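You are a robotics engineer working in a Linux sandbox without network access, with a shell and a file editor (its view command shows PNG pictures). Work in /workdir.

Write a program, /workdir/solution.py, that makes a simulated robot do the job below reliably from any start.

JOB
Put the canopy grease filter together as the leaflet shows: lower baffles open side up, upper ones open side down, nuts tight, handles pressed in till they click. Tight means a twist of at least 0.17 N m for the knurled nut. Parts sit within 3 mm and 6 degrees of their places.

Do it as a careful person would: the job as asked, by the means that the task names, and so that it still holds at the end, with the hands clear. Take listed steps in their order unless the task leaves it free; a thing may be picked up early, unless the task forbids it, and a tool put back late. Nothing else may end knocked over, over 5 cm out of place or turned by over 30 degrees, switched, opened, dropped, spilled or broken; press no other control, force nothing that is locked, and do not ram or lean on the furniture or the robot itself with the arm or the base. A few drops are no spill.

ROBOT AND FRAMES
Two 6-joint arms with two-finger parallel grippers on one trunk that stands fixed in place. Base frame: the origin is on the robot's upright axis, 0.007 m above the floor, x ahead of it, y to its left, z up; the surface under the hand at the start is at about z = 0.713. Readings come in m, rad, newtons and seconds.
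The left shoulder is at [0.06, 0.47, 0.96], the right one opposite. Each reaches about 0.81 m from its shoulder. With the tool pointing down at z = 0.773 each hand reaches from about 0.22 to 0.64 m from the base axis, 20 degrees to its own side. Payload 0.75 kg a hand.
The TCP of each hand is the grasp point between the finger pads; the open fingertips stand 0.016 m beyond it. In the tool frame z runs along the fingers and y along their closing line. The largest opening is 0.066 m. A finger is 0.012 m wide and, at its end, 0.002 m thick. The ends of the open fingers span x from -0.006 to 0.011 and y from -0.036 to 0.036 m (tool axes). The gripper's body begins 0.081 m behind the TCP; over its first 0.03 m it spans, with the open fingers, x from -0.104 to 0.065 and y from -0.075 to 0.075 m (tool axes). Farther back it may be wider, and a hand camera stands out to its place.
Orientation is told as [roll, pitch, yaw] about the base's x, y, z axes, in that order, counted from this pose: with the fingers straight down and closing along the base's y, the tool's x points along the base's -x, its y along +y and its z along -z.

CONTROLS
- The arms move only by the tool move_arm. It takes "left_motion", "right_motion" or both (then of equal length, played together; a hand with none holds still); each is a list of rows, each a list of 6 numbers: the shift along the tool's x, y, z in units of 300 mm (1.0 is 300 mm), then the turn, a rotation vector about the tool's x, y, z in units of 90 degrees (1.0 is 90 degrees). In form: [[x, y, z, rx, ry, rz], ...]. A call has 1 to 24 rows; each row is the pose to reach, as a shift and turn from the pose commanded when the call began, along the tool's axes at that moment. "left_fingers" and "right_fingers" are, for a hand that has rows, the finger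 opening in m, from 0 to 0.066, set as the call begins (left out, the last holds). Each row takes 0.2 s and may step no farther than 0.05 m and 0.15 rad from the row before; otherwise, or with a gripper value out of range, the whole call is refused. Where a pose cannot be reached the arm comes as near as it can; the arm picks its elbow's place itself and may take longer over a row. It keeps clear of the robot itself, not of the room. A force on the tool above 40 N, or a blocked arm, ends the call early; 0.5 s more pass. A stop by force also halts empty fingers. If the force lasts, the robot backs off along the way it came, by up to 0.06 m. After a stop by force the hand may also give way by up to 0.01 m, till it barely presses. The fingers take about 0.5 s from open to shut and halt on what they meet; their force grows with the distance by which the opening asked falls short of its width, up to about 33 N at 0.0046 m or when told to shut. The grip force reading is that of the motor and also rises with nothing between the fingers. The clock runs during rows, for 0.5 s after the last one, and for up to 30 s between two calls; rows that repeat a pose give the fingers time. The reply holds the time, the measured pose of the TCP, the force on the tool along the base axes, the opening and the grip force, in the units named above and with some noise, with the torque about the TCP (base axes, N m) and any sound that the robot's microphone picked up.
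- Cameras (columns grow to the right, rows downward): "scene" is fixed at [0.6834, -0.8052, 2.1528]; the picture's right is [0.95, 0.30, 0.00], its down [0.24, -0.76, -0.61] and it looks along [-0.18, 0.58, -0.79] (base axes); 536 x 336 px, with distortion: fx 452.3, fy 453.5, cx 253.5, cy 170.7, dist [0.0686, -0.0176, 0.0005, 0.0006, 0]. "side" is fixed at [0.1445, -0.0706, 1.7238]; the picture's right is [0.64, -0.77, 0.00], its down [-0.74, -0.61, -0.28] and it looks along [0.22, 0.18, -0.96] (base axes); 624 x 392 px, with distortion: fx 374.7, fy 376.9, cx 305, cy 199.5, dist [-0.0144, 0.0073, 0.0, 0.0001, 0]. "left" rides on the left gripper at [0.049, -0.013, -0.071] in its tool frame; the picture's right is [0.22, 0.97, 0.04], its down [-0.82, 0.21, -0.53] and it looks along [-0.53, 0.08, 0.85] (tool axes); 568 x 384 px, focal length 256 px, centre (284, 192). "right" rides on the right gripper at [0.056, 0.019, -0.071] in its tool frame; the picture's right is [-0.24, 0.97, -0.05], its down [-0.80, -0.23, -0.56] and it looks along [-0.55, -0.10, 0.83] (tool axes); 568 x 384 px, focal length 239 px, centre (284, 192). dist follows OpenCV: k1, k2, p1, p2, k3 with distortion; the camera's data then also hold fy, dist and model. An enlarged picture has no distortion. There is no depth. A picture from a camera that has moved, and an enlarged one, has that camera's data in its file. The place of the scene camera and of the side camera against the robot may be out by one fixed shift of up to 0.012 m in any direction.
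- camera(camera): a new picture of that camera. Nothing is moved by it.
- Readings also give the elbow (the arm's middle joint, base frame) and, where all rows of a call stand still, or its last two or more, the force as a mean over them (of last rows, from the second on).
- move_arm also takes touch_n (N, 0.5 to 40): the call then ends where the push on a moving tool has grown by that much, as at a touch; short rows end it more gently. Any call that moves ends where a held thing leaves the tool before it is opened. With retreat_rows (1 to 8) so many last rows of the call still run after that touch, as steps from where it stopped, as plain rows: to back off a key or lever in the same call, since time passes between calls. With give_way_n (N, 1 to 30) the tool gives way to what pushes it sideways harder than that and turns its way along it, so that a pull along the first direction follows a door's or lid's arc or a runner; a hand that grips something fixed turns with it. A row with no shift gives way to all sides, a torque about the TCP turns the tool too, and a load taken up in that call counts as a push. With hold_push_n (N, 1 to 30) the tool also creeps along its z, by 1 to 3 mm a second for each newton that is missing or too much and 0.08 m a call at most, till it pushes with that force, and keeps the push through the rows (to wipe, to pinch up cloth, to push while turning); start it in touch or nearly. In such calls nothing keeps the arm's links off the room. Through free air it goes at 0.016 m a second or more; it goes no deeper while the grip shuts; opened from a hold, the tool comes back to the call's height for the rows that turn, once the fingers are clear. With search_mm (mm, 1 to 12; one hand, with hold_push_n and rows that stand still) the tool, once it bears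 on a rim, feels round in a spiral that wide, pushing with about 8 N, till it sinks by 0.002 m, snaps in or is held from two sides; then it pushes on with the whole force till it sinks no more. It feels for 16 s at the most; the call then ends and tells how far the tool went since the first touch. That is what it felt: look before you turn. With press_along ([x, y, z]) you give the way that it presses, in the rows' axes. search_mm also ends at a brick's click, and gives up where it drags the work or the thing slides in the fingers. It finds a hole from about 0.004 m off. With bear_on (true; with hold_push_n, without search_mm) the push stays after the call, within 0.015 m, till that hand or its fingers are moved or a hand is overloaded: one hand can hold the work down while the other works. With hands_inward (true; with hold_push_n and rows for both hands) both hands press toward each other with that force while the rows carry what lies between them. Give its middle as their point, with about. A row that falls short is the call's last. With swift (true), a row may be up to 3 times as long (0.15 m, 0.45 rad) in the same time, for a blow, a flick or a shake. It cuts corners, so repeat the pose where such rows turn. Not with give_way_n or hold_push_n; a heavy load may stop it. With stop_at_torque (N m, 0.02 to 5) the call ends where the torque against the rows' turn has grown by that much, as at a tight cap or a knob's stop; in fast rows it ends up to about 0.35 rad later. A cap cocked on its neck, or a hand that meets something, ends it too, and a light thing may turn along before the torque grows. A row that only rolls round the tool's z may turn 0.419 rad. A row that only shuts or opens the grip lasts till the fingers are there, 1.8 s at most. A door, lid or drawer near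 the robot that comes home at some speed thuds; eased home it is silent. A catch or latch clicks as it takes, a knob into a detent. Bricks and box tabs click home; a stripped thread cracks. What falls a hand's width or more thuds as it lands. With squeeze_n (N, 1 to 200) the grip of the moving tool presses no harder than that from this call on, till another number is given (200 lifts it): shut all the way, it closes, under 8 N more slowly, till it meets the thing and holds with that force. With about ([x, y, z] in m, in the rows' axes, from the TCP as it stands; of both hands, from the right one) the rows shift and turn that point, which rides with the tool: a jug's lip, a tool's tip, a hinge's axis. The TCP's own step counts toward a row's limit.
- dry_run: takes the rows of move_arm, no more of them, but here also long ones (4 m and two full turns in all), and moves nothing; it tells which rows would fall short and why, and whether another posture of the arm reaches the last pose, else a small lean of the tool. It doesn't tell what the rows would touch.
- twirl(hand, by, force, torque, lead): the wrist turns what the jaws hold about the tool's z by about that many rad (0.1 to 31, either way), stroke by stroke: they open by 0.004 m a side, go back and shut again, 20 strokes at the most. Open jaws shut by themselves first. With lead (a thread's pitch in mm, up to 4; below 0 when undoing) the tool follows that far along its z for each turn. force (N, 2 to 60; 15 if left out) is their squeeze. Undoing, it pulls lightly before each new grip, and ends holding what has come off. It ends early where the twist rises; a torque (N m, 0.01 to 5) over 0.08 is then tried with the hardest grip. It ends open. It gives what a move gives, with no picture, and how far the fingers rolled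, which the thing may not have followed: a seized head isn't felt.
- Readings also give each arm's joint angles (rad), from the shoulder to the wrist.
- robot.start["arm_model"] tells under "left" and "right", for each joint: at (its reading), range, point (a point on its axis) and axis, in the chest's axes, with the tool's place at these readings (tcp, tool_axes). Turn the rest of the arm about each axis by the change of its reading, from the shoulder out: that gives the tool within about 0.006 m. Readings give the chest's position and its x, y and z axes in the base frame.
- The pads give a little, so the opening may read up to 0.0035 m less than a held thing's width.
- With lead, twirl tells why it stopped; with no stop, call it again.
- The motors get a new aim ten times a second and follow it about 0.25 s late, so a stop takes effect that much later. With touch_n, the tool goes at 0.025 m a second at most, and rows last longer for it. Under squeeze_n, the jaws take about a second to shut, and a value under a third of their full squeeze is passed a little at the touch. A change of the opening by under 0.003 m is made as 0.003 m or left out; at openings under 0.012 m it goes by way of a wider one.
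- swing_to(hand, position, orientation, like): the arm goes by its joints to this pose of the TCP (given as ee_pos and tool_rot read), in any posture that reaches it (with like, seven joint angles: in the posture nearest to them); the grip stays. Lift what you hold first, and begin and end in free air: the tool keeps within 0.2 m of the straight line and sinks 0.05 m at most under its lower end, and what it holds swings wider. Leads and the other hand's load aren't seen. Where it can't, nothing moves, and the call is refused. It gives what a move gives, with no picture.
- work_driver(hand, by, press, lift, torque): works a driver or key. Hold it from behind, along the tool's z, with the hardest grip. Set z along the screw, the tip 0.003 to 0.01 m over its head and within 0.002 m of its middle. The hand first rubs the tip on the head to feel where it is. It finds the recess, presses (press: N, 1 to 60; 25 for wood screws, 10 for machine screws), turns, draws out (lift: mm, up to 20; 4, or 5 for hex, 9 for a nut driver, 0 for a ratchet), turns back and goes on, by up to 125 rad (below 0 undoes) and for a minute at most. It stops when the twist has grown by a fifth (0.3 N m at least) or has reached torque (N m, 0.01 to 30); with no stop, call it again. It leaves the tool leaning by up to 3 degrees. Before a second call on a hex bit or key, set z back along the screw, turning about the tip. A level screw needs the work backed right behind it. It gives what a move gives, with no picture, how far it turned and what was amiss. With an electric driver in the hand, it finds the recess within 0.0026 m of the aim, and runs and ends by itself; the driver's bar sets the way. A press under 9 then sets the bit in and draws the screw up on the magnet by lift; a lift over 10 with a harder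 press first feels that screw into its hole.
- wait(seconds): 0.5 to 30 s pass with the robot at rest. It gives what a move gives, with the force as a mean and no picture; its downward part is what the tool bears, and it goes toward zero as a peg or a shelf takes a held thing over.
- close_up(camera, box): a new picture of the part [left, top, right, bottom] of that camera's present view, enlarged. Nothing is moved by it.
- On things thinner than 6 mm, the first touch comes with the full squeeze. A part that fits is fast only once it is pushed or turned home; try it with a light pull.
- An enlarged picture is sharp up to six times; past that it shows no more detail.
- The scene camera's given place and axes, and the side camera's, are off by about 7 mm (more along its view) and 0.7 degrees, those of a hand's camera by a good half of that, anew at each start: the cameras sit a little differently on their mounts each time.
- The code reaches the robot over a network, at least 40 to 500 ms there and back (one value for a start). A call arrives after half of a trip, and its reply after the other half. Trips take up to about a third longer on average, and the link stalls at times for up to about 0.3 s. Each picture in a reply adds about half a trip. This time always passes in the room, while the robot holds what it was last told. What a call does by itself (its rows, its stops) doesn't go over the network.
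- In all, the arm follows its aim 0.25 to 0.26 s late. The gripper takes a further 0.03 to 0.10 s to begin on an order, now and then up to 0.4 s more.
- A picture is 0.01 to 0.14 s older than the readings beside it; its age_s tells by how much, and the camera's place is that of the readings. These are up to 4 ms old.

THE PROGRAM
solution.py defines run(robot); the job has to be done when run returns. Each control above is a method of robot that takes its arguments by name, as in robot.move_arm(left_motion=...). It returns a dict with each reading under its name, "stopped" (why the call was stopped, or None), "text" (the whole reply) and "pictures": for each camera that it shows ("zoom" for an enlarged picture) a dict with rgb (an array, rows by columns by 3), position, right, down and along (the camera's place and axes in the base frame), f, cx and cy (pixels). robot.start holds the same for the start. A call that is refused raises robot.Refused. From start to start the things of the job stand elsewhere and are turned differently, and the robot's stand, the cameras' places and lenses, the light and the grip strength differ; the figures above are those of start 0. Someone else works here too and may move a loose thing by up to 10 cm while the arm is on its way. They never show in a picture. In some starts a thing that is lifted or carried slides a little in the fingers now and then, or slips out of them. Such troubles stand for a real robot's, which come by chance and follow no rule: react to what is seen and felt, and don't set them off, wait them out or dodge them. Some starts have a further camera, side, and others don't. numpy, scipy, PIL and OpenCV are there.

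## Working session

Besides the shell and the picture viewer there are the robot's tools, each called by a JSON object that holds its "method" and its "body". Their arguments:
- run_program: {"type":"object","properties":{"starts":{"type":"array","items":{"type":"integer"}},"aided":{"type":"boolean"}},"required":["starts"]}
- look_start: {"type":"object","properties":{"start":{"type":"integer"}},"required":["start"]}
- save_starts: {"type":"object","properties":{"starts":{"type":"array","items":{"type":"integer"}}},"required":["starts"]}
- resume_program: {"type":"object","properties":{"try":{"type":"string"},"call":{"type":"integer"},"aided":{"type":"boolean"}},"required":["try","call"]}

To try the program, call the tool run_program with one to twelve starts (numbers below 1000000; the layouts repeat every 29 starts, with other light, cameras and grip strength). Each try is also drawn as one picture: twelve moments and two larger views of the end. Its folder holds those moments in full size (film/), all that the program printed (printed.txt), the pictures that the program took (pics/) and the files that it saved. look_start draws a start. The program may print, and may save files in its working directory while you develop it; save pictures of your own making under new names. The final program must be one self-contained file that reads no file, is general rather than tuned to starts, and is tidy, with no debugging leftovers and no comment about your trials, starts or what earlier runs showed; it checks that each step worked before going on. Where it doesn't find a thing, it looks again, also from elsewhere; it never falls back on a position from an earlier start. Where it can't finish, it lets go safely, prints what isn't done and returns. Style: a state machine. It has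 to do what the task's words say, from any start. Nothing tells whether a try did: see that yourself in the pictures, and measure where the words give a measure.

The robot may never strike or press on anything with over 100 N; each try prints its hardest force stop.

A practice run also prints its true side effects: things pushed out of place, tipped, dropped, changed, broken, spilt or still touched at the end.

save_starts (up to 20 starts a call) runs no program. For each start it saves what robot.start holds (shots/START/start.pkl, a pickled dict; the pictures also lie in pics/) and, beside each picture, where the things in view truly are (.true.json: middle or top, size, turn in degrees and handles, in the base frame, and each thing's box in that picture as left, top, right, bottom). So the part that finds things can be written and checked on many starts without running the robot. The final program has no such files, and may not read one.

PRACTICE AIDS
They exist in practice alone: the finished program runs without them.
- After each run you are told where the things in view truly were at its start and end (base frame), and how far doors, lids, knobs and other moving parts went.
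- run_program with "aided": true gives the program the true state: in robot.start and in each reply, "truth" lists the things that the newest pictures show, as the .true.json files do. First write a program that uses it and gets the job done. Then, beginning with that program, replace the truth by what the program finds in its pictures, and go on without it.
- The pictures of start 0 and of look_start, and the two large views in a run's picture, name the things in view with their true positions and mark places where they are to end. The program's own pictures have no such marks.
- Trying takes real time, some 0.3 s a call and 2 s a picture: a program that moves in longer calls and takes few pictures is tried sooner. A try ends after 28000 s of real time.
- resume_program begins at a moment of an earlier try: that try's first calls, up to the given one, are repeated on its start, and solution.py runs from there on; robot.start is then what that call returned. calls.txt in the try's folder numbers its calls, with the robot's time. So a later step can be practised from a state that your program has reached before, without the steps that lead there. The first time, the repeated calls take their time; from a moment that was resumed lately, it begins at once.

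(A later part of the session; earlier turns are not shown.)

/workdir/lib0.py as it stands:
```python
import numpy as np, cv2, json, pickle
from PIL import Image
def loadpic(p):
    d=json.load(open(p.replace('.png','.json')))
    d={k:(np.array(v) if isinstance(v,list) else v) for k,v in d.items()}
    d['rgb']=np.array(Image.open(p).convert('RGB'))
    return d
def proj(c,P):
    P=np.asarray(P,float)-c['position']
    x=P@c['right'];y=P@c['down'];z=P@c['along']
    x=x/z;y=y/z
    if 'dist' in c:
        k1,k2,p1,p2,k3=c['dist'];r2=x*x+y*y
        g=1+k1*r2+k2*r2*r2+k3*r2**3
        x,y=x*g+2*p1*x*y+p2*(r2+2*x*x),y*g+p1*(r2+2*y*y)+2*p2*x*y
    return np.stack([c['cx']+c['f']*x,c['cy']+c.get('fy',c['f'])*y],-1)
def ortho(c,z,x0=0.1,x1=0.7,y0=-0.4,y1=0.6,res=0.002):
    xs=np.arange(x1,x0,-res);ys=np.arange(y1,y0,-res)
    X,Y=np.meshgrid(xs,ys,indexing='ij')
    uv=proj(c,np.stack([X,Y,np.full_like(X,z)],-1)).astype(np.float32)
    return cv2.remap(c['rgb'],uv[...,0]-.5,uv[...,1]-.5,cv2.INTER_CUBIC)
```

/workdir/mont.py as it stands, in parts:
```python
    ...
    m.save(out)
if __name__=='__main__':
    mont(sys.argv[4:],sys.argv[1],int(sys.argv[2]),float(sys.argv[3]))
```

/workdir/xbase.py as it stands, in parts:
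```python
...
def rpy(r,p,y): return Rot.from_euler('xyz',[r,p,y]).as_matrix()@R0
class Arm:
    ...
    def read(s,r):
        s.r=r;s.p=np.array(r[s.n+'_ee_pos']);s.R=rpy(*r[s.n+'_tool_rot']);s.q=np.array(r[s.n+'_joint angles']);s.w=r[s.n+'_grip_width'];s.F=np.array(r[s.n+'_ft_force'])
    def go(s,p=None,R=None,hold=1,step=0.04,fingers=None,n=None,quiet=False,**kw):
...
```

View /workdir/tmp/a.png

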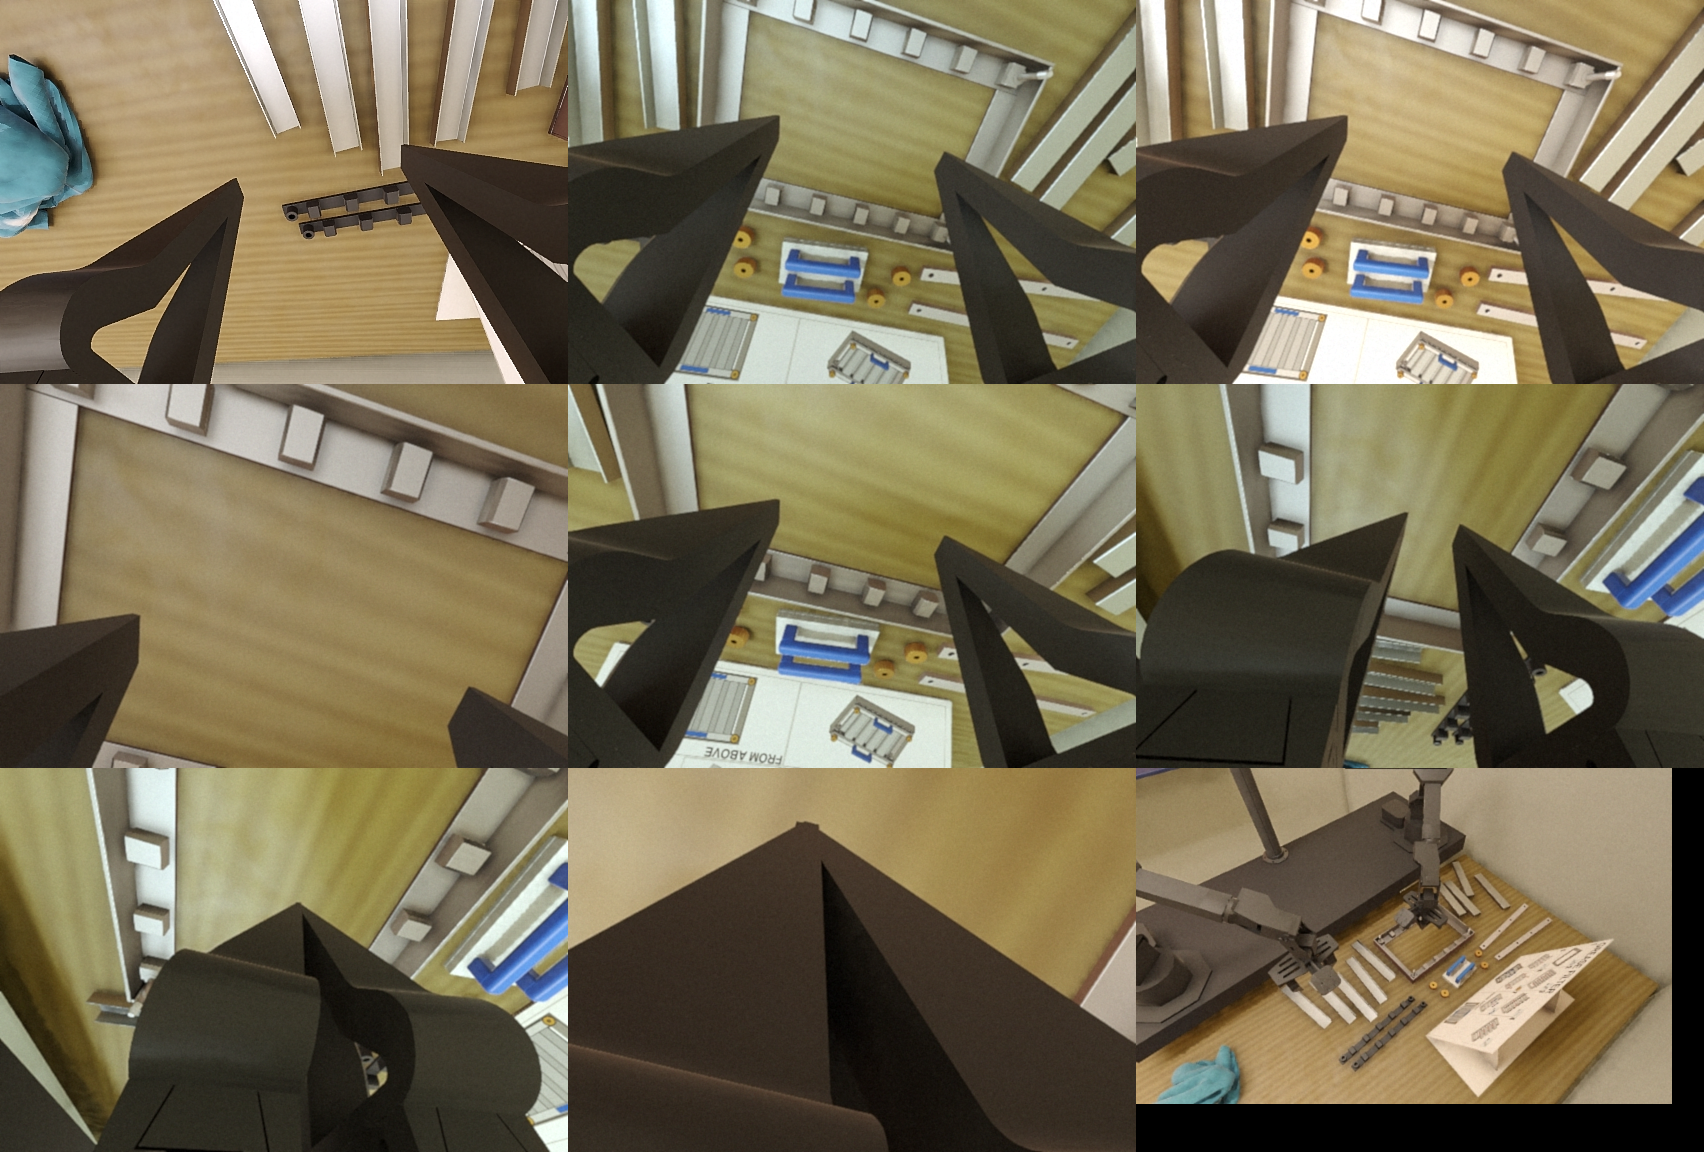

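```bash
cd /workdir; cat >> xbase.py <<'EOF'
def proj(c,P):
    P=np.asarray(P,float)-c['position']
    x=P@c['right'];y=P@c['down'];z=P@c['along']
    x=x/z;y=y/z
    if 'dist' in c:
        k1,k2,p1,p2,k3=c['dist'];r2=x*x+y*y
        g=1+k1*r2+k2*r2*r2+k3*r2**3
        x,y=x*g+2*p1*x*y+p2*(r2+2*x*x),y*g+p1*(r2+2*y*y)+2*p2*x*y
    return np.stack([c['cx']+c['f']*x,c['cy']+c.get('fy',c['f'])*y],-1)
def lean(arm,p,yaw,tilt):
    az=np.arctan2(p[1]-(0.47 if arm=='left' else -0.47),p[0]-0.06)
    return Rot.from_rotvec(-tilt*np.array([-np.sin(az),np.cos(az),0])).as_matrix()@rpy(0,0,yaw)
LOG=[]
def shot(robot,A,tag,box=(0,0,568,384),cam=None):
    r=robot.close_up(camera=cam or A.n,box=[int(b) for b in box]);c=r['pictures']['zoom']
    LOG.append(dict(tag=tag,cam=cam or A.n,pic=c,q=A.q,p=A.p,R=A.R,w=A.w,cp=A.cp,cR=A.cR,F=A.F));return c
def zoom(robot,A,tag,c,P,k,cam=None):
    u,v=proj(c,P);H,W=c['rgb'].shape[:2];w=W/k/2;h=H/k/2
    u=np.clip(u,w,W-w);v=np.clip(v,h,H-h)
    return shot(robot,A,tag,[u-w,v-h,u+w,v+h],cam)
EOF
cat xbase.py > solution.py; cat >> solution.py <<'EOF'
def run(robot):
    L=Arm(robot,'left');R=Arm(robot,'right')
    R.go([0.35,-0.35,0.98],rpy(0,0,0));L.go([0.33,0.47,1.05],rpy(0,0,0))
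    for cam in ('side','scene'):
        c=robot.start['pictures'][cam]
        for P,k in (([.42,.16,.72],3.5),([.62,.4,.72],5),([.58,.15,.72],6),([.55,-.14,.72],5),([.36,-.12,.72],4),([.42,.45,.72],4)):
            zoom(robot,L,'fixed',c,P,k,cam)
    R.go([0.38,-0.1,0.80],rpy(0,0,0),hold=4);c=shot(robot,R,'baf')
    zoom(robot,R,'baf',c,[.45,-.12,.72],3)
    R.go([0.50,-0.14,0.78],lean('right',[.5,-.14],0,0.2),hold=4);c=shot(robot,R,'comb')
    zoom(robot,R,'comb',c,[.57,-.14,.72],3)
    R.go([0.52,-0.27,0.77],lean('right',[.5,-.27],0.5,0.3),hold=4);c=shot(robot,R,'comb')
    zoom(robot,R,'comb',c,[.57,-.26,.72],3)
    R.go([0.50,-0.33,0.76],lean('right',[.5,-.27],1.5,0.),hold=4);c=shot(robot,R,'comb')
    zoom(robot,R,'comb',c,[.50,-.23,.72],3)
    R.go([0.35,-0.35,0.98],rpy(0,0,0))
    L.go([0.62,0.40,0.79],lean('left',[.62,.4],0,0.3),hold=4);c=shot(robot,L,'hand')
    zoom(robot,L,'hand',c,[.69,.40,.72],2.5)
    L.go([0.57,0.30,0.78],lean('left',[.57,.3],0,0.15),hold=4);c=shot(robot,L,'nut')
    zoom(robot,L,'nut',c,[.60,.28,.72],2.5)
    L.go([0.55,0.25,0.83],lean('left',[.55,.25],0,0.2))
    L.go([0.54,0.15,0.80],lean('left',[.54,.15],0,0.2),hold=4);c=shot(robot,L,'block')
    zoom(robot,L,'block',c,[.585,.14,.72],2.5)
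    L.go([0.46,0.25,0.80],lean('left',[.54,.15],0.6,0),hold=4);c=shot(robot,L,'stud')
    zoom(robot,L,'stud',c,[.515,.285,.73],3)
    L.go([0.44,0.2,0.80],lean('left',[.54,.15],0,0),hold=4);c=shot(robot,L,'stud')
    zoom(robot,L,'stud',c,[.515,.2,.72],3)
    pickle.dump(LOG,open('log.pkl','wb'))
EOF
cat > showlog.py <<'EOF'
import sys,pickle,numpy as np,cv2
from PIL import Image
def tile(ims,out,cols=3,scale=1):
    ims=[cv2.resize(i,None,fx=scale,fy=scale,interpolation=cv2.INTER_AREA if scale<1 else cv2.INTER_CUBIC) if scale!=1 else i for i in ims]
    h=max(i.shape[0] for i in ims);w=max(i.shape[1] for i in ims);cols=min(cols,len(ims));rows=(len(ims)+cols-1)//cols
    m=np.zeros((rows*h,cols*w,3),np.uint8)
    for k,i in enumerate(ims): m[k//cols*h:k//cols*h+i.shape[0],k%cols*w:k%cols*w+i.shape[1]]=i if i.ndim==3 else i[...,None]
    Image.fromarray(m).save(out)
if __name__=='__main__':
    L=pickle.load(open(sys.argv[1],'rb'));ims=[]
    for k in eval(sys.argv[2]):
        i=L[k]['pic']['rgb'].copy();cv2.putText(i,'%d %s'%(k,L[k]['tag']),(3,15),0,0.5,(255,0,0),1);ims.append(i)
    tile(ims,'tmp/a.png',int(sys.argv[3]),float(sys.argv[4]))
EOF
```

```text
(no output)
```

{"method": "run_program", "body": {"starts": [1,30,59]}}

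```text
start 1: the program ran to its end; ended at 46 s after 43 calls; force stops 0; side effects: none; picture: runs/006_start1/film.png
truly, at the start (base frame, m): 
truly, at the end (base frame, m): 
right t 2.5 cmd [ 0.35 -0.35  0.98] err mm [ 0.8 -0.2 -5.1] deg [0.4  0.63 0.11] F [7.5 2.6 0.4] w 0.066 0.0 None [] 1.7
left t 4.3 cmd [0.33 0.47 1.05] err mm [ 2.4 -2.9 -2.4] deg [-0.11  0.11 -0.11] F [ 7.  -0.9  3. ] w 0.066 0.0 None [] 1.2
right t 12.6 cmd [ 0.38 -0.1   0.8 ] err mm [ 3.  -0.7  2.1] deg [0.4  0.   0.11] F [-6.2 -7.4  0.8] w 0.066 0.1 None [] 2.2
right t 15.9 cmd [ 0.5  -0.14  0.78] err mm [-5.3  2.1  3.8] deg [ 0.29  0.6  -0.09] F [-6.9 -4.8  1.4] w 0.066 0.0 None [] 1.9
right t 19.2 cmd [ 0.52 -0.27  0.77] err mm [ -7.7   3.8 -14.2] deg [-0.04  1.63  0.08] F [ 9.2  4.1 -4.4] w 0.066 0.1 None [] 1.7
right t 23.2 cmd [ 0.5  -0.33  0.76] err mm [-2.8  5.2  1.3] deg [ 0.92  0.05 -0.06] F [-8.4 -2.5  1.5] w 0.066 0.1 None [] 2.2
right t 27.2 cmd [ 0.35 -0.35  0.98] err mm [ 1.1  0.4 -4.2] deg [ 0.69  0.92 -0.01] F [ 6.2  1.9 -0.4] w 0.066 0.0 None [] 2.3
left t 30.8 cmd [0.62 0.4  0.79] err mm [-2.8  0.7  1.9] deg [0.02 0.15 0.08] F [-8.4  0.9  1.8] w 0.066 0.0 None [] 2.5
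left t 33.8 cmd [0.57 0.3  0.78] err mm [2.1 2.7 2. ] deg [ 0.1  -0.67 -0.41] F [-9.6  4.   1.7] w 0.066 0.1 None [] 1.5
left t 36.1 cmd [0.55 0.25 0.83] err mm [  0.2   3.9 -15.1] deg [ 0.83  1.34 -0.17] F [10.9 -4.6 -2.8] w 0.066 0.1 None [] 1.1
left t 38.3 cmd [0.54 0.15 0.8 ] err mm [0.  4.2 4.4] deg [ 0.28 -0.51 -0.09] F [-8.6  6.1  1.3] w 0.066 0.1 None [] 1.5
left t 41.8 cmd [0.46 0.25 0.8 ] err mm [ -1.1   0.  -11.4] deg [ 0.96  0.93 -0.46] F [ 7.8 -4.  -4. ] w 0.066 0.1 None [] 2.0
left t 45.2 cmd [0.44 0.2  0.8 ] err mm [ 1.6  3.5 -1.8] deg [0.52 0.12 0.57] F [-5.2  4.2 -0.7] w 0.066 0.0 None [] 3.5

start 30: the program ran to its end; ended at 44 s after 43 calls; force stops 0; side effects: none; picture: runs/006_start30/film.png
truly, at the start (base frame, m): 
truly, at the end (base frame, m): 
right t 2.5 cmd [ 0.35 -0.35  0.98] err mm [ 0.6  0.7 -2. ] deg [ 0.29  0.69 -0.  ] F [6.1 3.7 2.2] w 0.066 0.2 None [] 1.7
left t 4.2 cmd [0.33 0.47 1.05] err mm [ 2.8 -0.7 -0.3] deg [-0.17  0.4   0.  ] F [ 6.4 -0.8  2.5] w 0.066 0.0 None [] 1.2
right t 11.8 cmd [ 0.38 -0.1   0.8 ] err mm [ 0.7 -0.3  3.8] deg [ 0.52 -0.4   0.  ] F [-5.6 -7.5  0.9] w 0.066 0.2 None [] 2.2
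right t 14.9 cmd [ 0.5  -0.14  0.78] err mm [-1.9  1.4  3.5] deg [-0.05  0.32 -0.26] F [-8.1 -5.4  2.4] w 0.066 0.1 None [] 1.6
right t 18.0 cmd [ 0.52 -0.27  0.77] err mm [ -4.3   3.  -11.1] deg [0.06 1.68 0.  ] F [ 8.1  4.2 -4.6] w 0.066 0.1 None [] 1.6
right t 22.0 cmd [ 0.5  -0.33  0.76] err mm [-2.7  3.4  3. ] deg [ 1.21  0.03 -0.23] F [-8.6 -2.5  0.8] w 0.066 0.1 None [] 2.2
right t 25.9 cmd [ 0.35 -0.35  0.98] err mm [ 1.4 -0.7 -2.3] deg [ 0.57  0.69 -0.  ] F [7.6 2.2 0.4] w 0.066 0.1 None [] 2.3
left t 29.5 cmd [0.62 0.4  0.79] err mm [-3.6 -0.5 -1.3] deg [-0.09  0.66  0.04] F [-9.   2.1  2. ] w 0.066 0.0 None [] 2.7
left t 32.4 cmd [0.57 0.3  0.78] err mm [-1.6  0.9  1.5] deg [ 0.04 -0.16 -0.02] F [-8.8  3.2  0.3] w 0.066 0.1 None [] 1.4
left t 34.5 cmd [0.55 0.25 0.83] err mm [ -0.7   0.2 -16.2] deg [ 0.6   1.51 -0.1 ] F [ 9.1 -4.  -3.2] w 0.066 0.0 None [] 1.0
left t 36.8 cmd [0.54 0.15 0.8 ] err mm [0.1 0.3 1.5] deg [0.28 0.01 0.03] F [-9.1  6.8  0.6] w 0.066 0.1 None [] 1.5
left t 40.1 cmd [0.46 0.25 0.8 ] err mm [ -2.8   0.1 -11.5] deg [ 0.82  1.25 -0.58] F [ 7.8 -4.3 -3.8] w 0.066 0.1 None [] 1.8
left t 43.4 cmd [0.44 0.2  0.8 ] err mm [-1.1  3.2 -3.1] deg [0.4  0.29 0.4 ] F [-5.1  4.7 -0.8] w 0.066 0.1 None [] 1.7

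start 59: the program ran to its end; ended at 46 s after 43 calls; force stops 0; side effects: none; picture: runs/006_start59/film.png
truly, at the start (base frame, m): 
truly, at the end (base frame, m): 
right t 2.5 cmd [ 0.35 -0.35  0.98] err mm [ 0.2  2.1 -3.4] deg [ 0.23  0.69 -0.23] F [6.8 3.4 1.3] w 0.0659 0.1 None [] 1.7
left t 4.4 cmd [0.33 0.47 1.05] err mm [-0.3 -1.2 -3.2] deg [-0.11  0.4   0.11] F [ 5.6 -1.1  0. ] w 0.0659 0.0 None [] 1.3
right t 12.8 cmd [ 0.38 -0.1   0.8 ] err mm [0.8 2.  3.2] deg [ 0.69 -0.11 -0.06] F [-5.6 -7.9  0.4] w 0.0659 0.1 None [] 2.1
right t 15.9 cmd [ 0.5  -0.14  0.78] err mm [-1.9 -0.1  4.5] deg [ 0.56  0.03 -0.04] F [-8.1 -5.9  2.1] w 0.0659 0.0 None [] 1.6
right t 19.1 cmd [ 0.52 -0.27  0.77] err mm [ -6.    0.6 -15.7] deg [0.2  1.43 0.  ] F [ 7.5  3.9 -3.9] w 0.0659 0.0 None [] 1.6
right t 23.2 cmd [ 0.5  -0.33  0.76] err mm [-2.5  3.7  2.3] deg [ 1.09  0.04 -0.23] F [-9.5 -2.2  1.7] w 0.0659 0.0 None [] 2.2
right t 27.2 cmd [ 0.35 -0.35  0.98] err mm [ 2.1 -0.4 -4.8] deg [ 0.8   0.4  -0.12] F [ 7.   1.9 -0.3] w 0.0659 0.0 None [] 2.2
left t 30.8 cmd [0.62 0.4  0.79] err mm [-5.   3.3 -0.6] deg [-0.09  0.38  0.04] F [-9.3  1.7  2.3] w 0.0659 0.1 None [] 2.5
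left t 33.8 cmd [0.57 0.3  0.78] err mm [-0.8  4.4  2.3] deg [ 0.16 -0.21  0.23] F [-10.2   3.8   1.6] w 0.0659 0.1 None [] 1.5
left t 35.9 cmd [0.55 0.25 0.83] err mm [ -0.5   2.  -17. ] deg [0.71 1.57 0.21] F [ 7.6 -2.8 -3.7] w 0.0659 0.0 None [] 1.1
left t 38.1 cmd [0.54 0.15 0.8 ] err mm [3.2 3.  2.5] deg [ 0.23 -0.28  0.02] F [-9.6  7.8  1.4] w 0.0659 0.0 None [] 1.4
left t 41.5 cmd [0.46 0.25 0.8 ] err mm [ -0.2   0.7 -12.5] deg [ 1.07  1.07 -0.4 ] F [ 7.7 -5.2 -3.2] w 0.0659 0.1 None [] 1.8
left t 44.9 cmd [0.44 0.2  0.8 ] err mm [ 1.9  3.8 -3.6] deg [0.51 0.4  0.28] F [-5.5  4.2 -0.5] w 0.0659 0.0 None [] 4.0
```

```bash
cd /workdir; ls -ld --time-style=full-iso runs/*/printed.txt; find . -name log.pkl; python3 showlog.py $(find runs -name log.pkl | sort | head -1) "range(12,30)" 3 1
```

```text
-rw-r--r-- 1 agent agent  4134 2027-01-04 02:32:48.639881982 +0000 runs/003_start0/printed.txt
-rw-r--r-- 1 agent agent 10273 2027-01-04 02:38:12.837844162 +0000 runs/005_start3/printed.txt
-rw-r--r-- 1 agent agent  1622 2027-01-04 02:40:15.204445385 +0000 runs/006_start1/printed.txt
-rw-r--r-- 1 agent agent  1625 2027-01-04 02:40:12.443900701 +0000 runs/006_start30/printed.txt
-rw-r--r-- 1 agent agent  1641 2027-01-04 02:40:15.198303261 +0000 runs/006_start59/printed.txt
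./runs/006_start59/log.pkl
./runs/006_start1/log.pkl
./runs/006_start30/log.pkl
```

View /workdir/tmp/a.png

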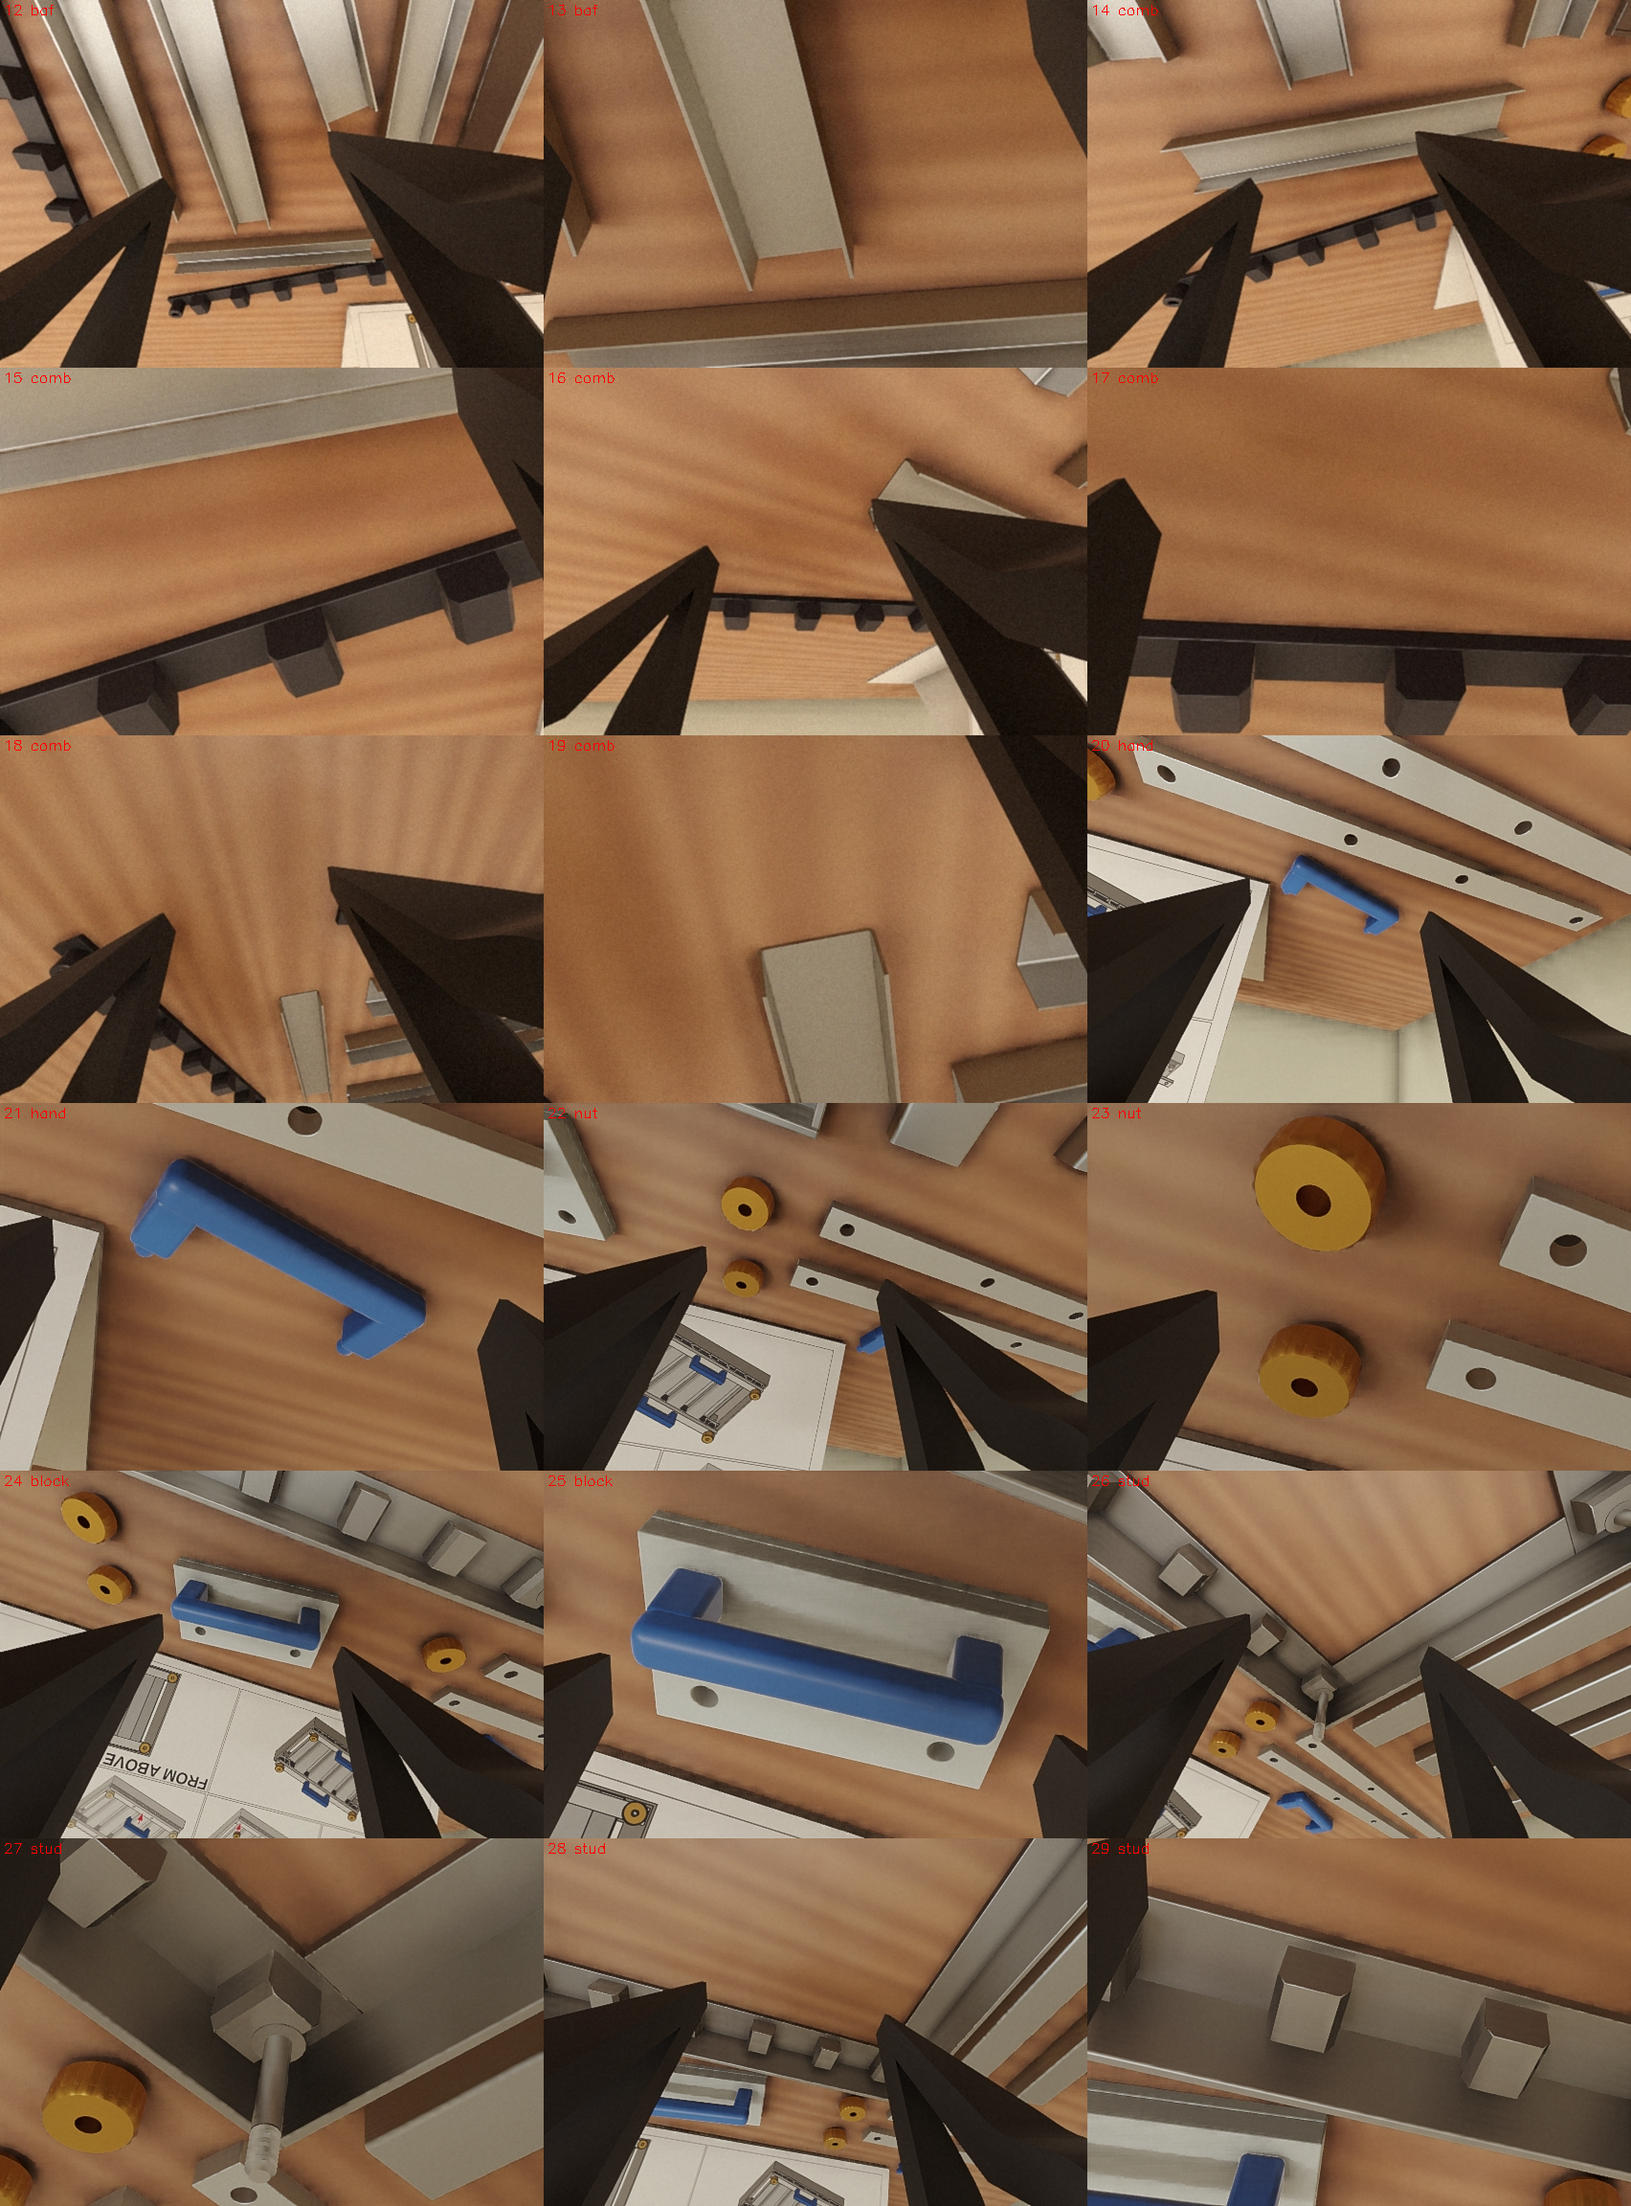

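```bash
cd /workdir; python3 -c "
from lib0 import *
from showlog import tile
L=pickle.load(open('runs/006_start1/log.pkl','rb'))
ims=[]
for k,(x,y,z) in zip([0,1,2,3],[(.42,.16,.725),(.64,.41,.716),(.59,.14,.72),(.55,-.14,.72)]):
    res=0.0004 if k!=2 else 0.0002
    o=ortho(L[k]['pic'],z,x-300*res,x+300*res,y-400*res,y+400*res,res)
    ims.append(o[:600,:800])
tile(ims,'tmp/a.png',2)
"
```

```text
(no output)
```

View /workdir/tmp/a.png

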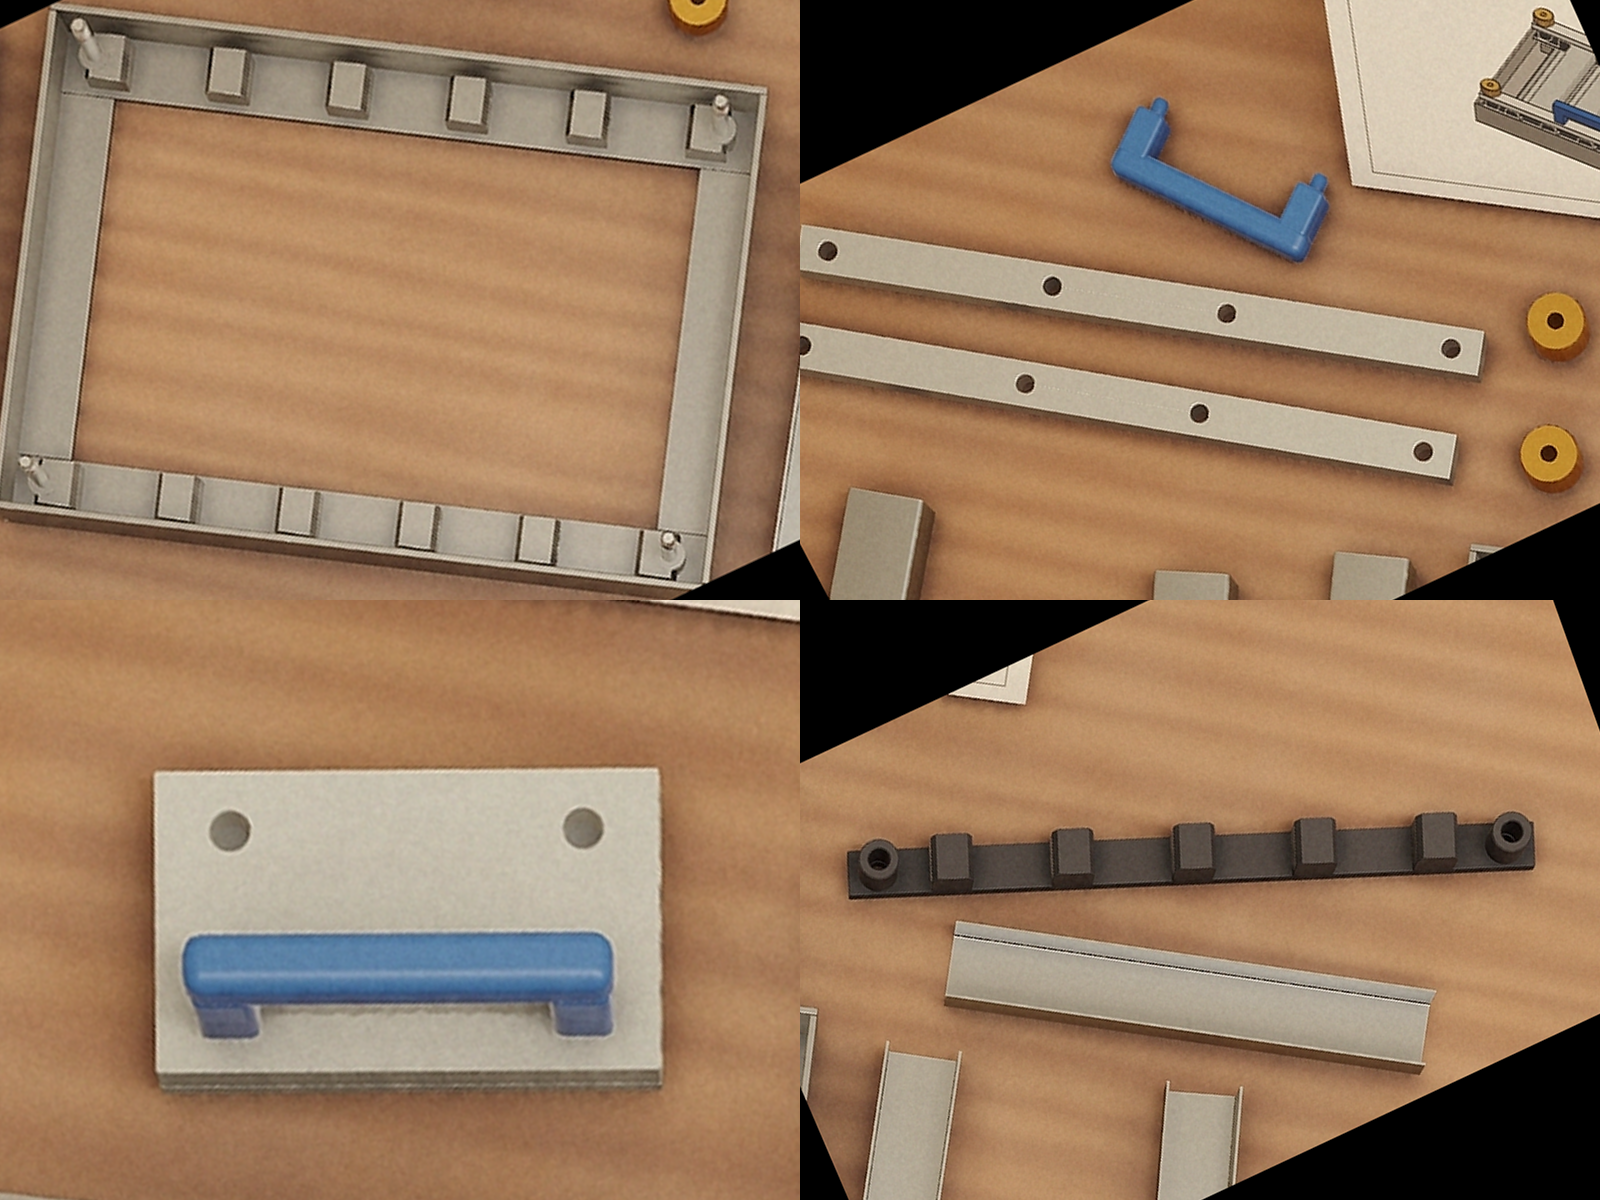

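```bash
cd /workdir; cat > xkin.py <<'EOF'
L1=np.hypot(.3,.06);A1=np.arctan2(.06,.3);L2=0.3;L3=0.1997
TOOL=np.array([[0,0,1.],[0,1,0],[-1,0,0]])
def rot(ax,a): return Rot.from_euler(ax,a).as_matrix()
def fk(n,q):
    s=-1 if n=='left' else 1;S=np.array([.06,-.47*s,.96])
    Rz=rot('z',s*q[0]);E=S+Rz@np.array([np.sin(q[1]+A1),0,np.cos(q[1]+A1)])*L1
    Rf=Rz@rot('y',q[1]+q[2]-np.pi/2);W=E+Rf[:,0]*L2
    R=Rf@rot('XYX',[s*q[3],q[4],s*q[5]])@TOOL
    return W+L3*R[:,2],R
def ik(n,p,R):
    s=-1 if n=='left' else 1;S=np.array([.06,-.47*s,.96])
    W=np.asarray(p)-L3*R[:,2]-S;az=np.arctan2(W[1],W[0]);d=np.linalg.norm(W)
    if d>L1+L2-0.004: return None
    up=np.arctan2(np.hypot(W[0],W[1]),W[2])-np.arccos((L1*L1+d*d-L2*L2)/(2*L1*d))
    bend=np.pi-np.arccos((L1*L1+L2*L2-d*d)/(2*L1*L2))
    q2=up-A1;q3=bend+A1
    M=(rot('z',az)@rot('y',q2+q3-np.pi/2)).T@R@TOOL.T
    a,b,c=Rot.from_matrix(M).as_euler('XYX')
    return np.array([s*az,q2,q3,s*a,b,s*c])
J6=[0,1,3,4,5,6]
EOF
python3 -c "
exec(open('xbase.py').read());exec(open('xkin.py').read())
for i in (0,1,2,3):
  d=pickle.load(open(f'shots/{i}/start.pkl','rb'))
  for n in ('left','right'):
    m=d['arm_model'][n];q=np.array(m['at'])[J6];p,R=fk(n,q)
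    print(((p-[0,0,.96]-m['tcp'])*1e3).round(2),np.abs(R.T-m['tool_axes']).max().round(4),np.abs(ik(n,p,R)-q).max().round(6), d['chest position'],m['point'][1])
"
cat xbase.py xkin.py > solution.py; cat >> solution.py <<'EOF'
def run(robot):
    import os
    print(os.cpu_count(),os.getcwd());t=time.process_time();a=np.random.rand(500,500);[np.sort(a,0) for _ in range(50)];print(time.process_time()-t)
    L=Arm(robot,'left');R=Arm(robot,'right');rng=np.random.default_rng(0)
    R.go([0.35,-0.35,0.98],rpy(0,0,0),quiet=True);L.go([0.33,0.47,1.05],rpy(0,0,0),quiet=True)
    for cam in ('side','scene'):
        c=robot.start['pictures'][cam]
        for P,k in (([.38,.19,.72],3),([.45,.45,.72],3),([.55,.19,.72],5),([.45,-.14,.72],3)):
            zoom(robot,L,'fixed',c,P,k,cam)
    for A in (R,L):
        A.go([0.4,-0.25,0.85] if A is R else [0.33,0.19,0.85],rpy(0,0.2,0),quiet=True)
        for w in (0.066,0.045,0.025,0.01,0.0):
            A.go(fingers=w,hold=3,quiet=True);shot(robot,A,'fing');shot(robot,A,'fing',[170,90,398,244])
        A.go(fingers=0.066,quiet=True)
        k=0
        while k<(50 if A is L else 30):
            if A is L:
                p=np.array([rng.uniform(.28,.55),rng.uniform(.0,.4),rng.uniform(.82,.95)]);Rt=rpy(rng.normal()*.15,rng.normal()*.25,rng.uniform(-2.2,1.8))
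            else:
                p=np.array([rng.uniform(.28,.5),rng.uniform(-.15,.12),rng.uniform(.82,.95)]);Rt=rpy(rng.normal()*.2,rng.normal()*.3,rng.uniform(-.2,2.))
            q=ik(A.n,p,Rt)
            if q is None or q[2]<0.7 or abs(q[5])>2.9 or abs(q[3])>1.2 or q[4]>2.0 or q[4]<.3 or Rt[2,2]>-.85: continue
            o=p+Rt@[.05,0,-.07];d=Rt@[-.35,0,.94];hit=o+d*(0.72-o[2])/d[2]
            if np.linalg.norm(hit[:2]-[.375,.19])>(0.12 if A is L else .2): continue
            A.go(p,Rt,hold=2,quiet=True);shot(robot,A,'rand');k+=1
        if A is R: R.go([0.35,-0.35,0.98],rpy(0,0,0),quiet=True)
    L.go([0.36,0.19,0.85],rpy(0,0,-1.57),hold=2,quiet=True);q0=ik('left',L.cp,L.cR)
    for j in range(6):
        for d in (0.06,0.03,0.0,-0.03,-0.06,-0.03,0.0):
            q=q0.copy();q[j]+=d;L.go(*fk('left',q),hold=1,quiet=True);shot(robot,L,'j%d'%j)
    pickle.dump(LOG,open('log.pkl','wb'))
EOF
python3 -c "
import numpy as np,time
t=time.process_time();a=np.random.rand(500,500);[np.sort(a,0) for _ in range(50)];print(time.process_time()-t)"; df -h /workdir | tail -1; free -g
```

```text
[ 0.34 -0.07  0.11] 0.0007 0.0 [-0.0, -0.0, 0.96] [0.06, 0.47, 0.0]
[-0.    0.28 -0.25] 0.0009 0.0 [-0.0, -0.0, 0.96] [0.06, -0.47, 0.0]
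[ 0.36 -0.05  0.03] 0.0008 0.0 [-0.0002, 0.0, 0.96] [0.06, 0.47, 0.0]
[ 0.18  0.37 -0.19] 0.0008 0.0 [-0.0002, 0.0, 0.96] [0.06, -0.47, 0.0]
[ 0.29 -0.25  0.12] 0.0009 0.0 [-0.0002, 0.0002, 0.9601] [0.06, 0.47, 0.0]
[ 0.12  0.31 -0.18] 0.0009 0.0 [-0.0002, 0.0002, 0.9601] [0.06, -0.47, 0.0]
[ 0.35 -0.16  0.08] 0.0009 0.0 [0.0002, 0.0001, 0.9601] [0.06, 0.47, 0.0]
[ 0.17  0.29 -0.24] 0.0008 0.0 [0.0002, 0.0001, 0.9601] [0.06, -0.47, 0.0]
0.13594556500000002
/dev/vda        252G  1.7G   80G   3% /
               total        used        free      shared  buff/cache   available
Mem:               3           0           3           0           0           3
Swap:              0           0           0
```

{"method": "run_program", "body": {"starts": [3,32,61,90,119,148,177,206]}}

```text
start 3: the program ran to its end; ended at 278 s after 290 calls; force stops 9, the hardest at 66 N; side effects: none; picture: runs/007_start3/film.png
truly, at the start (base frame, m): 
truly, at the end (base frame, m): 
2 /workdir/runs/007_start3
0.062656928

start 32: the program ran to its end; ended at 397 s after 290 calls; force stops 7, the hardest at 61 N; side effects: none; picture: runs/007_start32/film.png
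truly, at the start (base frame, m): 
truly, at the end (base frame, m): 
2 /workdir/runs/007_start32
0.11106806000000002

start 61: the program ran to its end; ended at 445 s after 290 calls; force stops 9, the hardest at 71 N; side effects: none; picture: runs/007_start61/film.png
truly, at the start (base frame, m): 
truly, at the end (base frame, m): 
2 /workdir/runs/007_start61
0.12268434499999997

start 90: the program ran to its end; ended at 273 s after 290 calls; force stops 8, the hardest at 64 N; side effects: none; picture: runs/007_start90/film.png
truly, at the start (base frame, m): 
truly, at the end (base frame, m): 
2 /workdir/runs/007_start90
0.125263667

start 119: the program ran to its end; ended at 332 s after 290 calls; force stops 10, the hardest at 67 N; side effects: none; picture: runs/007_start119/film.png
truly, at the start (base frame, m): 
truly, at the end (base frame, m): 
2 /workdir/runs/007_start119
0.086604287

start 148: the program ran to its end; ended at 340 s after 290 calls; force stops 7, the hardest at 60 N; side effects: none; picture: runs/007_start148/film.png
truly, at the start (base frame, m): 
truly, at the end (base frame, m): 
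2 /workdir/runs/007_start148
0.07143544600000001

start 177: the program ran to its end; ended at 319 s after 290 calls; force stops 8, the hardest at 62 N; side effects: none; picture: runs/007_start177/film.png
truly, at the start (base frame, m): 
truly, at the end (base frame, m): 
2 /workdir/runs/007_start177
0.14439809000000003

start 206: the program ran to its end; ended at 271 s after 290 calls; force stops 7, the hardest at 62 N; side effects: none; picture: runs/007_start206/film.png
truly, at the start (base frame, m): 
truly, at the end (base frame, m): 
2 /workdir/runs/007_start206
0.12879595900000002
```

```bash
cd /workdir; ls -ld --time-style=full-iso runs/007*/printed.txt; du -sh runs/007*
```

```text
-rw-r--r-- 1 agent agent 41 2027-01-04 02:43:14.243908369 +0000 runs/007_start119/printed.txt
-rw-r--r-- 1 agent agent 49 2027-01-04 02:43:14.279908370 +0000 runs/007_start148/printed.txt
-rw-r--r-- 1 agent agent 49 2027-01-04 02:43:14.187908366 +0000 runs/007_start177/printed.txt
-rw-r--r-- 1 agent agent 49 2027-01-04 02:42:55.143907563 +0000 runs/007_start206/printed.txt
-rw-r--r-- 1 agent agent 39 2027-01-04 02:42:53.519907495 +0000 runs/007_start3/printed.txt
-rw-r--r-- 1 agent agent 48 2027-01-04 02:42:54.831907550 +0000 runs/007_start32/printed.txt
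-rw-r--r-- 1 agent agent 48 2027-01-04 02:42:55.127907562 +0000 runs/007_start61/printed.txt
-rw-r--r-- 1 agent agent 40 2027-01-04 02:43:08.839908141 +0000 runs/007_start90/printed.txt
141M	runs/007_start119
142M	runs/007_start148
147M	runs/007_start177
147M	runs/007_start206
147M	runs/007_start3
141M	runs/007_start32
146M	runs/007_start61
144M	runs/007_start90
```

```bash
cd /workdir; grep -v "close_up" runs/007_start3/calls.txt | grep -v "move_arm$" | head; python3 -c "
exec(open('xbase.py').read());exec(open('xkin.py').read())
np.set_printoptions(precision=2,suppress=True,linewidth=200)
L=pickle.load(open('runs/007_start3/log.pkl','rb'))
n=0
for k,l in enumerate(L):
    e=np.linalg.norm(l['p']-l['cp'])
    if e>0.025 and n<14: n+=1;print(k,l['cam'],l['cp'],l['p'],l['q'],l['F'])
"
```

```text
74 left [0.38 0.26 0.94] [0.4  0.3  0.92] [0.4  0.31 0.   1.67 0.12 1.37 0.16] [ 8.5 -3.9 -2.1]
75 left [0.3  0.27 0.85] [0.4  0.36 0.82] [ 0.07  0.4   0.    1.96  0.51  1.04 -2.33] [-8.4  0.4  1.2]
76 left [0.32 0.21 0.94] [0.34 0.35 0.91] [ 0.25 -0.    0.    2.11  0.25  1.13 -1.48] [ 6.5 -1.1 -1. ]
77 left [0.46 0.13 0.85] [0.29 0.2  0.86] [0.79 0.15 0.   2.12 0.23 0.78 0.92] [-4.7  5.   1.3]
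78 left [0.34 0.08 0.94] [0.22 0.31 0.92] [ 0.8  -0.33  0.    2.41 -0.03  1.06  0.81] [ 5.5 -4.8 -1.8]
79 left [0.37 0.11 0.88] [0.25 0.29 0.88] [ 0.6  -0.2   0.    2.48  0.34  0.7   3.06] [1.8 0.  4.3]
80 left [0.33 0.24 0.94] [0.25 0.29 0.88] [ 0.59 -0.2   0.    2.48  0.36  0.7   3.06] [ 1.  -0.1  4.1]
81 left [0.4  0.25 0.82] [0.25 0.29 0.87] [ 0.59 -0.19  0.    2.52  0.37  0.65  3.06] [ 1.1 -0.4  3.6]
82 left [0.5  0.19 0.92] [0.25 0.29 0.87] [ 0.58 -0.19  0.    2.52  0.38  0.65  3.05] [ 0.7 -1.1  4.3]
83 left [0.35 0.26 0.86] [0.29 0.39 0.75] [-0.06  0.34  0.    2.56  1.18  0.53  3.03] [1.3 2.4 4.5]
84 left [0.43 0.21 0.83] [0.25 0.31 0.77] [0.35 0.3  0.   2.44 0.74 0.68 2.78] [-2.4  0.5 -5.8]
85 left [0.4  0.1  0.91] [0.24 0.31 0.78] [0.3  0.28 0.   2.48 0.81 0.74 3.06] [ 5.8 -1.6 -5.1]
86 left [0.3  0.2  0.94] [0.23 0.26 0.85] [0.52 0.04 0.   2.46 0.78 0.81 3.06] [-0.7  0.1 -5.5]
87 left [0.31 0.15 0.9 ] [0.24 0.26 0.8 ] [0.35 0.39 0.   2.37 1.   0.94 0.73] [-6.8  0.6  3. ]
```

View /workdir/runs/007_start3/film.png

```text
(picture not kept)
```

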